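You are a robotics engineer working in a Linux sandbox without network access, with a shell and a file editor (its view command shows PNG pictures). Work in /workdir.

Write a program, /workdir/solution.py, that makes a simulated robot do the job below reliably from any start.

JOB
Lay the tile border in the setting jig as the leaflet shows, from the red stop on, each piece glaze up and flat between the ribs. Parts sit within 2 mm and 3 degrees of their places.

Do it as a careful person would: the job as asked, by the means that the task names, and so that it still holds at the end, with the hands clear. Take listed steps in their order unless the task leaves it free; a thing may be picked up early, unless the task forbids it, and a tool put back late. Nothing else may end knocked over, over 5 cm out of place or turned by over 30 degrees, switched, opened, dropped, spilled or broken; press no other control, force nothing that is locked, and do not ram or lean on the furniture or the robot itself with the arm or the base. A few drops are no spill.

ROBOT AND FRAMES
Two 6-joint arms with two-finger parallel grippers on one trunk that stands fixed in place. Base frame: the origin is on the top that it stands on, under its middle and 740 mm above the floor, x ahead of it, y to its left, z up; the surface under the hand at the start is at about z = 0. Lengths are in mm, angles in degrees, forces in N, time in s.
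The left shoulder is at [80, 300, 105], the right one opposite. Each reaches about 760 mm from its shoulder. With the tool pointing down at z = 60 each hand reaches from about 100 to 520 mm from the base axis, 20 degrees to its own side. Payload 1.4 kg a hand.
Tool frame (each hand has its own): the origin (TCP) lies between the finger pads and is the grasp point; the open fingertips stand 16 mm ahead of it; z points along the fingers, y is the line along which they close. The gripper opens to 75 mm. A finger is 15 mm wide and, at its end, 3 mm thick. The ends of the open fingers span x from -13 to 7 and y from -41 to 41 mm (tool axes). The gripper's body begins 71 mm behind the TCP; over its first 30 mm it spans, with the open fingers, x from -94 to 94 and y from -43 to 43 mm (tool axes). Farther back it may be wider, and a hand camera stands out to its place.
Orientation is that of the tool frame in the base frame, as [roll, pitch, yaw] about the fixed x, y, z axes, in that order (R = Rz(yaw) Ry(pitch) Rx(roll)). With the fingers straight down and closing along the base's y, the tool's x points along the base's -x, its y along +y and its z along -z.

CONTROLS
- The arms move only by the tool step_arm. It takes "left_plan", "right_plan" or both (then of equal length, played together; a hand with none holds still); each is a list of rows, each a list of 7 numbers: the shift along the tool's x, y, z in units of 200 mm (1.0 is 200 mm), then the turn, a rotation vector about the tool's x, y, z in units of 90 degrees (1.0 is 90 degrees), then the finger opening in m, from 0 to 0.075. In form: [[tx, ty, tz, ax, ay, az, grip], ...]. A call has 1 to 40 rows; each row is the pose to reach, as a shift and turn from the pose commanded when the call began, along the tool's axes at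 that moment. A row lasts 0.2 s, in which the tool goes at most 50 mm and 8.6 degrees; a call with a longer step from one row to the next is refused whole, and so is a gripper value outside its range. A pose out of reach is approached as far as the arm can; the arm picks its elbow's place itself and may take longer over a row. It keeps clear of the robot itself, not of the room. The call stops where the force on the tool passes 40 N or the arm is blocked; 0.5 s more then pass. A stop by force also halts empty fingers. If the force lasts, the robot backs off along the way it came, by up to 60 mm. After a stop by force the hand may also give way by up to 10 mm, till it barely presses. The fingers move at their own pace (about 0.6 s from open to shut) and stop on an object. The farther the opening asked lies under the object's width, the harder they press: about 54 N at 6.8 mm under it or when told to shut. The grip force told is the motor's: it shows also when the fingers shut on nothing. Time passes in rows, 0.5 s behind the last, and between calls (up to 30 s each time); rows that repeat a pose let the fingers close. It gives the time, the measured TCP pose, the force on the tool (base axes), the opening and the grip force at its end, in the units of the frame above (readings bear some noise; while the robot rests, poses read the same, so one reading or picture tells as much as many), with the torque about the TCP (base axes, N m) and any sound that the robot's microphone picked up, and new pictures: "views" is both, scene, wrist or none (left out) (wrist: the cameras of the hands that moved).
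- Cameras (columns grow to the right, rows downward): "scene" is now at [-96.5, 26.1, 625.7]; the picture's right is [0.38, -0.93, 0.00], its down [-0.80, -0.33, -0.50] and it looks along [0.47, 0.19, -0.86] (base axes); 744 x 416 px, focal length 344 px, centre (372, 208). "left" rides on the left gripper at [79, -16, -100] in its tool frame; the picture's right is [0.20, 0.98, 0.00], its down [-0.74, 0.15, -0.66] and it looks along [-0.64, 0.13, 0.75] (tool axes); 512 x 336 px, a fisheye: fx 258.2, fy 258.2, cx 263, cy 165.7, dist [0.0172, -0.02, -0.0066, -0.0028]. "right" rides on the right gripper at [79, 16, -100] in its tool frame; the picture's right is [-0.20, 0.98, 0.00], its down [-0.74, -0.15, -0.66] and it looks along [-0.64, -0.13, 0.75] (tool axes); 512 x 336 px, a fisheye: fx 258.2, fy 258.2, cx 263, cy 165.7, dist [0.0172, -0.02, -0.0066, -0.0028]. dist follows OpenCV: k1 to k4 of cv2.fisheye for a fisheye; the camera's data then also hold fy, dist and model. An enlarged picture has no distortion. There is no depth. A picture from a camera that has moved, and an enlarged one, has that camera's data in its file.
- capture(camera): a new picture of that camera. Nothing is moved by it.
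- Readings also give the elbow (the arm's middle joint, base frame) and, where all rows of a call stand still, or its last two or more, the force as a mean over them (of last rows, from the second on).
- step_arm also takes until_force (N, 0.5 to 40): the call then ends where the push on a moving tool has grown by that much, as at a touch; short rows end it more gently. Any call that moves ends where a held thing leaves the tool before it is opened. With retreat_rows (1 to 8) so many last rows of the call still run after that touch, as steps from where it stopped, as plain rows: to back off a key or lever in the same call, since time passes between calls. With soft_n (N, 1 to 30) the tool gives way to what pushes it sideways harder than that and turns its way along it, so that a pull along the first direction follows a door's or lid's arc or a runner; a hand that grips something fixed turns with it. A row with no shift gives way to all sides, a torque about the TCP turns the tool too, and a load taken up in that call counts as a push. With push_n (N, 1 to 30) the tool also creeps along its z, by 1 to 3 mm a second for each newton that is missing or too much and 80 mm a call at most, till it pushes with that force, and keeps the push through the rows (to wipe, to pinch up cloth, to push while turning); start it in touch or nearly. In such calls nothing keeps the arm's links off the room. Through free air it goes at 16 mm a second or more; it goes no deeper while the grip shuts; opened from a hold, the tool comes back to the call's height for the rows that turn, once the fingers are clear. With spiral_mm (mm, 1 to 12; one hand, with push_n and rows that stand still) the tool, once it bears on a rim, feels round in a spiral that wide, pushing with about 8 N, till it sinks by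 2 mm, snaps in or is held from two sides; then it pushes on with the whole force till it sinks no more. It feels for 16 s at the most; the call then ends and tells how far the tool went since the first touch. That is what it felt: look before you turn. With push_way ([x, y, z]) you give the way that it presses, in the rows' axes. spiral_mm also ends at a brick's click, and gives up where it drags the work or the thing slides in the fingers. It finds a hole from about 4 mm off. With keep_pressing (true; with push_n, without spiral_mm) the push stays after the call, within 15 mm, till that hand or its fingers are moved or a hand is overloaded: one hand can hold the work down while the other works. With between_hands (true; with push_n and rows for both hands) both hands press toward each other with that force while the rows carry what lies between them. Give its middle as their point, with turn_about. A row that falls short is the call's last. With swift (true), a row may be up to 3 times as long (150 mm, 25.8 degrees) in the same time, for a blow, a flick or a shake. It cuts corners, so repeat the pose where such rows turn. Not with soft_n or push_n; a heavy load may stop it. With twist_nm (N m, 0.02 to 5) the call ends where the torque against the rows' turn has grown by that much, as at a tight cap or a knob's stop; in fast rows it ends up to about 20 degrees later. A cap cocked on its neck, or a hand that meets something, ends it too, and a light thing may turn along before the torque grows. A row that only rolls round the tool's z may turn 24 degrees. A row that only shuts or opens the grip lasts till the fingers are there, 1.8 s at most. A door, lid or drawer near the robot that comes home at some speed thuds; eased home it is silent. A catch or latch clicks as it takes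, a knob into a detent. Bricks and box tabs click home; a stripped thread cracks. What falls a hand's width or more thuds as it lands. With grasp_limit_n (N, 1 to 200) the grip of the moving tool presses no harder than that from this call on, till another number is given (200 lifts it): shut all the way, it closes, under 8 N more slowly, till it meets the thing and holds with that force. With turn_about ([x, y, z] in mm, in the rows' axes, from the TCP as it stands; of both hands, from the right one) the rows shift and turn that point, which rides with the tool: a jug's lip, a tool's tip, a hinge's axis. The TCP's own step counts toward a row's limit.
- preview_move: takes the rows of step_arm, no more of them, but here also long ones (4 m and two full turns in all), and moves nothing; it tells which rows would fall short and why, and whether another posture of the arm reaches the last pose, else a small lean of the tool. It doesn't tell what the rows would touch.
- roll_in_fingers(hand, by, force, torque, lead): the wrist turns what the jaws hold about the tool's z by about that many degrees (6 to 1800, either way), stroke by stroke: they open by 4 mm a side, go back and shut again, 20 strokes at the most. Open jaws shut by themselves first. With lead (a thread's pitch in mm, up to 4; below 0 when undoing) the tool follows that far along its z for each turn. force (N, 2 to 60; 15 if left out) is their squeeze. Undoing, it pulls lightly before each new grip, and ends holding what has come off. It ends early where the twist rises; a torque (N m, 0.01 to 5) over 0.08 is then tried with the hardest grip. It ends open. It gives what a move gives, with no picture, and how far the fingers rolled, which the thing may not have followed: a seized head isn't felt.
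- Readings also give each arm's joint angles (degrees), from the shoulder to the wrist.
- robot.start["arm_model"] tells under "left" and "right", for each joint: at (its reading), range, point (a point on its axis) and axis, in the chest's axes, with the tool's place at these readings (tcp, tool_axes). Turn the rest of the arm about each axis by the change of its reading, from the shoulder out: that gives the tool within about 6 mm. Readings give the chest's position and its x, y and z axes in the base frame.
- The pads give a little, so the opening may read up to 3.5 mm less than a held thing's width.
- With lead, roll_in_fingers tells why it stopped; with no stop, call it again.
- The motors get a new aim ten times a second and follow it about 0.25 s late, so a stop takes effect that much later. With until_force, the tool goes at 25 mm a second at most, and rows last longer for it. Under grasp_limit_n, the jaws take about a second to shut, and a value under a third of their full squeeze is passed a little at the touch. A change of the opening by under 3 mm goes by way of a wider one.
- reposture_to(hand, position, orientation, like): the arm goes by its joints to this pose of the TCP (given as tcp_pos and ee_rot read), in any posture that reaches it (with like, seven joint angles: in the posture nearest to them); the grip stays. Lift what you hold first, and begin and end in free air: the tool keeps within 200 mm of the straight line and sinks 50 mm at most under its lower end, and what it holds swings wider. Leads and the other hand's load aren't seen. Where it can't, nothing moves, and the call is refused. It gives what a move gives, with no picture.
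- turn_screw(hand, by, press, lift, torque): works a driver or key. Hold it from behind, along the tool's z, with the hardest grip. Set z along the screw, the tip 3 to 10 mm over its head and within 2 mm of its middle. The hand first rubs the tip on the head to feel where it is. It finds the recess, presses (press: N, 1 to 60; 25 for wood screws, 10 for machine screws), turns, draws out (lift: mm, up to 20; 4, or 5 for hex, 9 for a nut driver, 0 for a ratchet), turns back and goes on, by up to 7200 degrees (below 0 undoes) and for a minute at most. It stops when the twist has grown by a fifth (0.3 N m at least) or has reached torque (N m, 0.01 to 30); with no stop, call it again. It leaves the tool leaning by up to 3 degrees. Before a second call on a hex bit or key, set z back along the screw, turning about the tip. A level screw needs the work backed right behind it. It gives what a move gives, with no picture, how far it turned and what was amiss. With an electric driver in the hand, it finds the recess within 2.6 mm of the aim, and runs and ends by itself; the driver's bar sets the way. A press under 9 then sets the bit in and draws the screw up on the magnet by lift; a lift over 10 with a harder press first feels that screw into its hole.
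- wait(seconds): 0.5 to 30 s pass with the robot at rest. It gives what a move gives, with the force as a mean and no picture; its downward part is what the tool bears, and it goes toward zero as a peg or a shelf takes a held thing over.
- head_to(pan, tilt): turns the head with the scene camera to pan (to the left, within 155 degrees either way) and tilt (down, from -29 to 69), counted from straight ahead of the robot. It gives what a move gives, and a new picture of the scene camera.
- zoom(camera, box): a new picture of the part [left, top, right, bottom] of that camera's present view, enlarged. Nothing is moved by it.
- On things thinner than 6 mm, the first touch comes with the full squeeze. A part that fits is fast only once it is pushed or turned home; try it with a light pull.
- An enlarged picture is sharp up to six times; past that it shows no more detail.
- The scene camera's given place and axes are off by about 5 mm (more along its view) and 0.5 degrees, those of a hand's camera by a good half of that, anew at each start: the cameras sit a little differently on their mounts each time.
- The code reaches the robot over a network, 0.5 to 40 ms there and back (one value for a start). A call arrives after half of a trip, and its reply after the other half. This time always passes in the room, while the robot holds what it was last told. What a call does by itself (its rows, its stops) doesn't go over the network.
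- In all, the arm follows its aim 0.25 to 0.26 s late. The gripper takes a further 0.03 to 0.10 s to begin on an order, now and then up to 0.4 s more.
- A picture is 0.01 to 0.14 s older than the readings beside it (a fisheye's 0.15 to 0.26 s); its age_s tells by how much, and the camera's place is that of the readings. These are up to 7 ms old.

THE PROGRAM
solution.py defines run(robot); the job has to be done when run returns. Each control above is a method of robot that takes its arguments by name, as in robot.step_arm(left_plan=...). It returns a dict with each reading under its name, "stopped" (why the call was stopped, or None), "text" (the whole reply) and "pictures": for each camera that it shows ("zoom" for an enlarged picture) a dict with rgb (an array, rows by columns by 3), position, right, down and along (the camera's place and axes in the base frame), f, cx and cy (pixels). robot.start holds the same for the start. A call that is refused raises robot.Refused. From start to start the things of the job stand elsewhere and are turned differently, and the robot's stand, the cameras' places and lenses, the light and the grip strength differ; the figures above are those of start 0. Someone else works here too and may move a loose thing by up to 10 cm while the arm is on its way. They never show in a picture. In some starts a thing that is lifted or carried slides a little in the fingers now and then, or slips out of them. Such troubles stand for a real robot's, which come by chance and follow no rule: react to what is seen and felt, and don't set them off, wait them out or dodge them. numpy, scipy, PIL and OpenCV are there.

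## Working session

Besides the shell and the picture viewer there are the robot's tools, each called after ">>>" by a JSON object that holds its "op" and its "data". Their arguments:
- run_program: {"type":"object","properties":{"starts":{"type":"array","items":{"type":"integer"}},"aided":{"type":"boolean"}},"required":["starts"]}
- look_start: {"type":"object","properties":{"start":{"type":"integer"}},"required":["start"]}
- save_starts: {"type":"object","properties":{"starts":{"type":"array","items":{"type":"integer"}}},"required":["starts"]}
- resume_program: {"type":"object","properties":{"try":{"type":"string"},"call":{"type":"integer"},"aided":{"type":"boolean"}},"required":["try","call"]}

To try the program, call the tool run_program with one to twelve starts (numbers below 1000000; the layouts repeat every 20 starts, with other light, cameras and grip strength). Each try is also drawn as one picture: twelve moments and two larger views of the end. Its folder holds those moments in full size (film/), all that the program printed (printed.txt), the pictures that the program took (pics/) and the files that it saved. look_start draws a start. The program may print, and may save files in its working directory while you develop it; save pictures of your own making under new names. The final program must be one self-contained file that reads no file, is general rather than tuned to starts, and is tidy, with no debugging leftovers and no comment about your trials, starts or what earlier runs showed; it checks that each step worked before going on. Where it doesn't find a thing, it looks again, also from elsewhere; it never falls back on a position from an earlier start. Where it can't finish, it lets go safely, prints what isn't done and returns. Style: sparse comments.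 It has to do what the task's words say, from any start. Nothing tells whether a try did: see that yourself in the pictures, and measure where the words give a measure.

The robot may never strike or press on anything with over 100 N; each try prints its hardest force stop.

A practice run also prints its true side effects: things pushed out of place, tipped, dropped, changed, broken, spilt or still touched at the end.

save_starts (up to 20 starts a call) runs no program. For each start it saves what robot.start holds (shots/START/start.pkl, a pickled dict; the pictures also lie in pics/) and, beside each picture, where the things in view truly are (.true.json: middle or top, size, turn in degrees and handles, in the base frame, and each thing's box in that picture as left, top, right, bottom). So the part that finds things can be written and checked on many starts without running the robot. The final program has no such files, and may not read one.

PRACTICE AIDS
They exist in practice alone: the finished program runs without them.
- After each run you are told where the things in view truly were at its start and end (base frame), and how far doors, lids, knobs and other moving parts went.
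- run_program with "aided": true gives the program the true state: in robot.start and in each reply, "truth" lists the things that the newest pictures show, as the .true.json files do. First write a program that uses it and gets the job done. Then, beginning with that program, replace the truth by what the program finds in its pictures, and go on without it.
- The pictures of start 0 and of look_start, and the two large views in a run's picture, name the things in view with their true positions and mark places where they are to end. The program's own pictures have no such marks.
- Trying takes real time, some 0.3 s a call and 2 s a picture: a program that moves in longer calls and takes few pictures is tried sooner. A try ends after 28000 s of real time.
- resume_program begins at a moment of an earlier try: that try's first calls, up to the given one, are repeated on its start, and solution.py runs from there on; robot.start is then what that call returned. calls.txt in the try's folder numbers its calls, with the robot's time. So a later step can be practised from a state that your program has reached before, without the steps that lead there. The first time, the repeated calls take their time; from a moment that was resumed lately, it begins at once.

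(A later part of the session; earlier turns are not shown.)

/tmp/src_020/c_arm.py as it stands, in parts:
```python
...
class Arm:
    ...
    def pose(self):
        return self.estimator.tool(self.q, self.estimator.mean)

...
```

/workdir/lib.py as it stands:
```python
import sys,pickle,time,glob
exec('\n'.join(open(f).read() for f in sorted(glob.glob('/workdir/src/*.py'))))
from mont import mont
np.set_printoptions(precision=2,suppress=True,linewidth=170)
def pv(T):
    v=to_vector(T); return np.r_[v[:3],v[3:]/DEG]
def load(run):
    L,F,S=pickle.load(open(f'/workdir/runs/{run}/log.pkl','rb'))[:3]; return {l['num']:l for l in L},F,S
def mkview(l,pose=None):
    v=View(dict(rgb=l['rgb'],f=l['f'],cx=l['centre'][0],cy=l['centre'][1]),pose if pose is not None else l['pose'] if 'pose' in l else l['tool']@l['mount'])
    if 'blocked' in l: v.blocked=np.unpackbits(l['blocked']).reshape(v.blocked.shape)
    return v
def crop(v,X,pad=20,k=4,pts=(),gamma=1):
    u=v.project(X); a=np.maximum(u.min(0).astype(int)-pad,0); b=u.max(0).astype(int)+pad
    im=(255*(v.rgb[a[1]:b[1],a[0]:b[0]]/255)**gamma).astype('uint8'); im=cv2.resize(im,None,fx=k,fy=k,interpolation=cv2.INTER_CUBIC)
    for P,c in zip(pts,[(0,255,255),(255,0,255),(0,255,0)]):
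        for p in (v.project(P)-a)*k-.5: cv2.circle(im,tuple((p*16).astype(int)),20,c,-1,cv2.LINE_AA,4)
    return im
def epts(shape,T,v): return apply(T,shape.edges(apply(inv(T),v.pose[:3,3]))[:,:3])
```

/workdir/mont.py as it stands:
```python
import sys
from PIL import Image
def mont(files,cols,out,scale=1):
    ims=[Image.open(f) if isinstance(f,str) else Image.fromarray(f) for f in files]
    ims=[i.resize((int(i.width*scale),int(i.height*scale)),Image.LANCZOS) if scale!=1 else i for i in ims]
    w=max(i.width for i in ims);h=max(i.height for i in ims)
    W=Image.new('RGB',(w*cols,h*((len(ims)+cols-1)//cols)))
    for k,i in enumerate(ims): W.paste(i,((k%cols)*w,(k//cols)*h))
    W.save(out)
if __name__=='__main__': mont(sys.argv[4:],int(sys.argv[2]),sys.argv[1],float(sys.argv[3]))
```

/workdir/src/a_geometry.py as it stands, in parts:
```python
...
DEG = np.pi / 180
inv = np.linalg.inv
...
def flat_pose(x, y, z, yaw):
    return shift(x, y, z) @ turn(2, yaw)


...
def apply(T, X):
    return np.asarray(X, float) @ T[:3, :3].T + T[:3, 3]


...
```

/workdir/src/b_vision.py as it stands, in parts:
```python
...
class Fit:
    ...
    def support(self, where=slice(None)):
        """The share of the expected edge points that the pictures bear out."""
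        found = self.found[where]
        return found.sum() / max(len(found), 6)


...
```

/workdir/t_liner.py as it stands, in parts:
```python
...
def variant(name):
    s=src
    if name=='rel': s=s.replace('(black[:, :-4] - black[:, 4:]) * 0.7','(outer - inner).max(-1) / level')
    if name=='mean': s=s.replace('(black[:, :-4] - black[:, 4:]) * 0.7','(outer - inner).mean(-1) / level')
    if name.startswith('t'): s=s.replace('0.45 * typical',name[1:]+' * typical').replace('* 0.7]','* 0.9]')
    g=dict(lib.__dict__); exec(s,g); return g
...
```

```bash
cd /workdir && cat > t_liner2.py <<'P'
from t_liner import *
for name in sys.argv[1:]:
    g=variant(name); R=[]
    for run in sorted({d[1] for d in D}):
        L,F,S=load('020_'+run)
        for kind,r_,f,vs,l in D:
            if kind!='held' or r_!=run: continue
            J=[x for x in F if x[0]==f[0] and x[1]=='jig'][-1]; Jp=vs[0].pose@inv(J[4][0][1])@J[-1]
            tr=l['truth']; tj=[t for t in tr if 'jig' in t['name']]
            if not tj: continue
            TJ=flat_pose(*tj[0]['centre'][:2],22,tj[0]['yaw']*DEG); tl=max([t for t in tr if 'liner' in t['name']],key=lambda t:t['centre'][2])
            order=[0,1,2,3,4,5]; out=[]
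            for sg,se in (((4,0.4,0.4,0.5,1.2,0.3),3),((8,0.5,2,1,3,0.8),3)):
                r=g['fit'](g['SHAPES']['liner'],f[3],vs,np.array(sg)*[1,1,1,DEG,DEG,DEG],search=se); X=inv(Jp)@r.pose
                e=apply(X,(0,0,11))-apply(inv(TJ),tl['centre']); zz=tl['foot_top_z']
                out+=[r.support(),*e,abs(np.arcsin(X[2,0]))/DEG-np.arcsin(max(0,zz[1]-zz[0]-22)/308)/DEG]
            R.append(out)
            if abs(out[1])>4 or abs(out[4])>1.2: print(run,f[0],len(vs),np.array(out))
    R=np.array(R); print(name,len(R),'\n med',np.median(R,0),'\n sd',R.std(0),'\n p90',np.percentile(abs(R),90,0))
P
time python t_liner2.py mean
```

```text
start10 80 2 [  0.79 -15.52  -0.29  -0.44   0.59   0.8  -15.78  -0.17   0.11   0.64]
start10 86 2 [  0.76 -10.98  -0.45  -2.36   0.44   0.77 -11.67  -0.22  -1.05   0.27]
start10 92 2 [ 0.57  5.04  0.12 -0.72  0.62  0.72 -1.68 -0.01 -0.81  1.37]
start10 98 2 [  0.78 -41.75  -0.25  -0.37   0.13   0.79 -41.99  -0.27   0.15   0.08]
start10 108 2 [  0.8  -29.07  -0.76  -1.18   0.35   0.7  -29.64  -0.73  -0.03   0.16]
start13 65 2 [ 0.97  5.69  0.42 -0.22 -0.13  0.97  5.82  0.29  0.55 -0.14]
start16 71 2 [  0.67 -20.28  -0.25   2.79  -0.8    0.73 -32.91   0.03  -0.05   0.38]
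start16 73 2 [  0.65 -23.6   -0.36   3.41   0.64   0.99   6.76  -0.1    0.3   -0.37]
start16 75 2 [  0.66 -19.97  -0.91   2.44  -0.74   0.69  -1.72  -0.68   1.37   0.14]
start18 93 2 [ 0.79  6.31  1.71 -1.53  0.15  0.85  6.54  1.58 -0.84  0.47]
start5 64 2 [ 0.69 -1.03  0.76  4.24 -1.43  0.7  -0.91  0.67  3.85 -1.37]
start5 66 2 [ 0.66 -1.49  1.25  3.45 -1.83  0.69 -1.12  0.36  3.95 -1.25]
start5 74 2 [ 0.58 -1.77  1.21  3.95 -1.31  0.66 -2.45  0.5   2.95 -0.83]
start5 92 2 [ 0.65  4.38  0.17 -0.76  0.32  0.71 -9.37 -0.01  1.96 -0.39]
start5 94 2 [ 0.56 -1.29  0.68 -1.2  -1.46  0.78 -2.01  0.31  2.22 -0.16]
start6 71 2 [ 0.53  4.4  -0.78 -0.43  0.11  0.65  5.15 -0.85 -0.45  0.57]
start7 63 2 [  0.62 -15.68  -0.1   -0.15   1.04   0.9   -0.58  -0.35   2.     0.26]
mean 56 
 med [ 0.78 -0.66  0.17 -0.24  0.13  0.83 -0.69  0.06  0.84  0.12] 
 sd [0.13 8.68 0.67 1.56 0.65 0.12 8.76 0.61 1.22 0.57] 
 p90 [ 0.96 15.6   1.01  2.99  1.06  0.98 10.52  0.96  2.21  0.91]
real	0m40.732s
user	0m40.052s
sys	0m3.592s
```

```bash
cd /workdir && awk '/LAID 7/{f=1} f' runs/020_start16/dbg.txt | head -18 | cut -c1-170; python - <<'P'
from lib import *
L,F,S=load('020_start16')
for n in (69,70,71,73):
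    l=L[n]; print(n,l['call'],l['opening'],pv(l['tool'])[:3],[(t['centre'],t['yaw'],t['foot_top_z']) for t in l['truth'] if 'liner' in t['name']])
P
grep -h "SLID" runs/020_*/dbg.txt | grep tile | cut -c1-190
```

```text
[730] LAID 7 [-0.62 -0.37  0.    0.    0.   -0.11] TRUE green square tile [0.1 0. ] z[22.0, 34.0] tilt 0
[730] PICK call 415 left black liner [ 318.98 -131.12    4.  ] spin 0 tilt 16
[760]    fit#69 liner sup 0.72/68 [-25.04   1.53  -2.99   0.04   0.15  -0.01]
[764]   settle True 2 [-0.41  0.06  0.05 -0.09 -0.06 -0.02]
[766]   touch 4.6 1
[766]    fit#70 liner sup 0.83/30 [ 0.   -1.24 -0.16  0.05 -0.05  0.23]
[769]   settle True 1 [ 0.08 -0.48 -0.05  0.16  0.37  0.34]
[770] grasped 15.7 hold [-0.16  0.    0.34  0.   -0.37  0.  ]
[776]   settle True 3 [-1.6   1.16  0.57 -0.08 -0.4  -0.  ]
[786]    fit#71 jig sup 0.90/152 [-0.74 -0.55  0.32  0.13  0.18 -0.09]
[786]    fit#72 jig sup 0.97/86 [ 0.31  0.65 -0.79 -0.3   0.03  0.05]
[786]    fit#71 liner sup 0.42/62 [-3.63 -0.19 -0.3   0.06  0.33 -0.12]
[786]    fit#71 liner sup 0.81/67 [24.41 -0.02 -3.27  0.01  0.37 -0.09]
[786]   inspect [29.99  5.2  31.94  0.89 -0.84  0.18] tips 13.5 SLID [24.4 -0.  -3.3  0.   0.4 -0.1] TRUE black pencil liner [31.   5.4] z[52.0, 79.0] tilt 1
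[792]   settle True 3 [-0.37  0.75 -0.72 -0.16 -0.49 -0.16]
[792]    fit#73 jig sup 0.90/119 [-0.35  0.09 -0.54  0.03  0.01 -0.13]
[792]    fit#74 jig sup 0.91/89 [ 0.52  0.85 -1.17 -0.28 -0.06  0.  ]
[792]    fit#73 liner sup 0.48/61 [-7.13 -0.02 -0.69  0.03  0.46 -0.26]
69 423 75.0 [ 312.34 -129.76   72.73] [([325.0, -127.0, 15.0], 0.0, [4.0, 26.0]), ([325.0, -181.0, 15.0], 0.0, [4.0, 26.0])]
70 427 24.1 [ 335.41 -133.15   22.55] [([325.0, -127.0, 15.0], 0.0, [4.0, 26.0]), ([325.0, -181.0, 15.0], 0.0, [4.0, 26.0])]
71 437 15.7 [285.72 195.46  83.81] [([290.0, 179.0, 65.0], 90.0, [52.0, 79.0]), ([325.0, -181.0, 15.0], 0.0, [4.0, 26.0])]
73 442 15.7 [282.2  230.23  73.63] [([286.0, 215.0, 55.0], 90.0, [39.0, 70.0]), ([325.0, -181.0, 15.0], 0.0, [4.0, 26.0])]
[180]   inspect [-2.76  0.15 24.08  0.12 10.79 -0.22] tips 4.1 SLID [-1.9 -0.1 -0.2  0.1 10.6  0. ] TRUE blue narrow tile [ 1.4 -1. ] z[45.0, 58.0] tilt 0
[337]   inspect [-1.14 -0.2  17.17 -0.21  2.92  0.14] tips 3.2 SLID [-0.5 -0.4  0.8  0.   3.7 -0.1] TRUE green square tile [ 0.7 -1. ] z[38.0, 51.0] tilt 1
[544]   inspect [-0.82  0.21 15.69 -0.28  2.98  0.21] tips 4.9 SLID [-0.9 -0.1 -0.4 -0.1  3.1 -0.1] TRUE orange narrow tile [-0.2  0. ] z[37.0, 51.0] tilt 3
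[299]   inspect [-1.53 -0.8  26.82  0.01 10.62 -0.21] tips 3.2 SLID [-2.5 -0.3  0.4  0.2 10.6 -0.2] TRUE orange narrow tile [-0.43 -0.27] z[49.0, 61.0] tilt 0
[254]   inspect [ 2.31  1.02 26.2   0.74 -4.4   0.33] tips 3.1 SLID [ 0.4 -0.6  0.4  0.8 -4.2  0.3] TRUE white square tile [-2.55 -1.85] z[45.0, 60.0] tilt 4
[269]   inspect [ 1.01  1.55 11.88 -0.43 -2.41 -0.17] tips 5.5 SLID [ 1.3  0.2 -1.9 -0.3 -3.3 -0.2] TRUE white square tile [ 0.28 -1.8 ] z[33.0, 48.0] tilt 3
```

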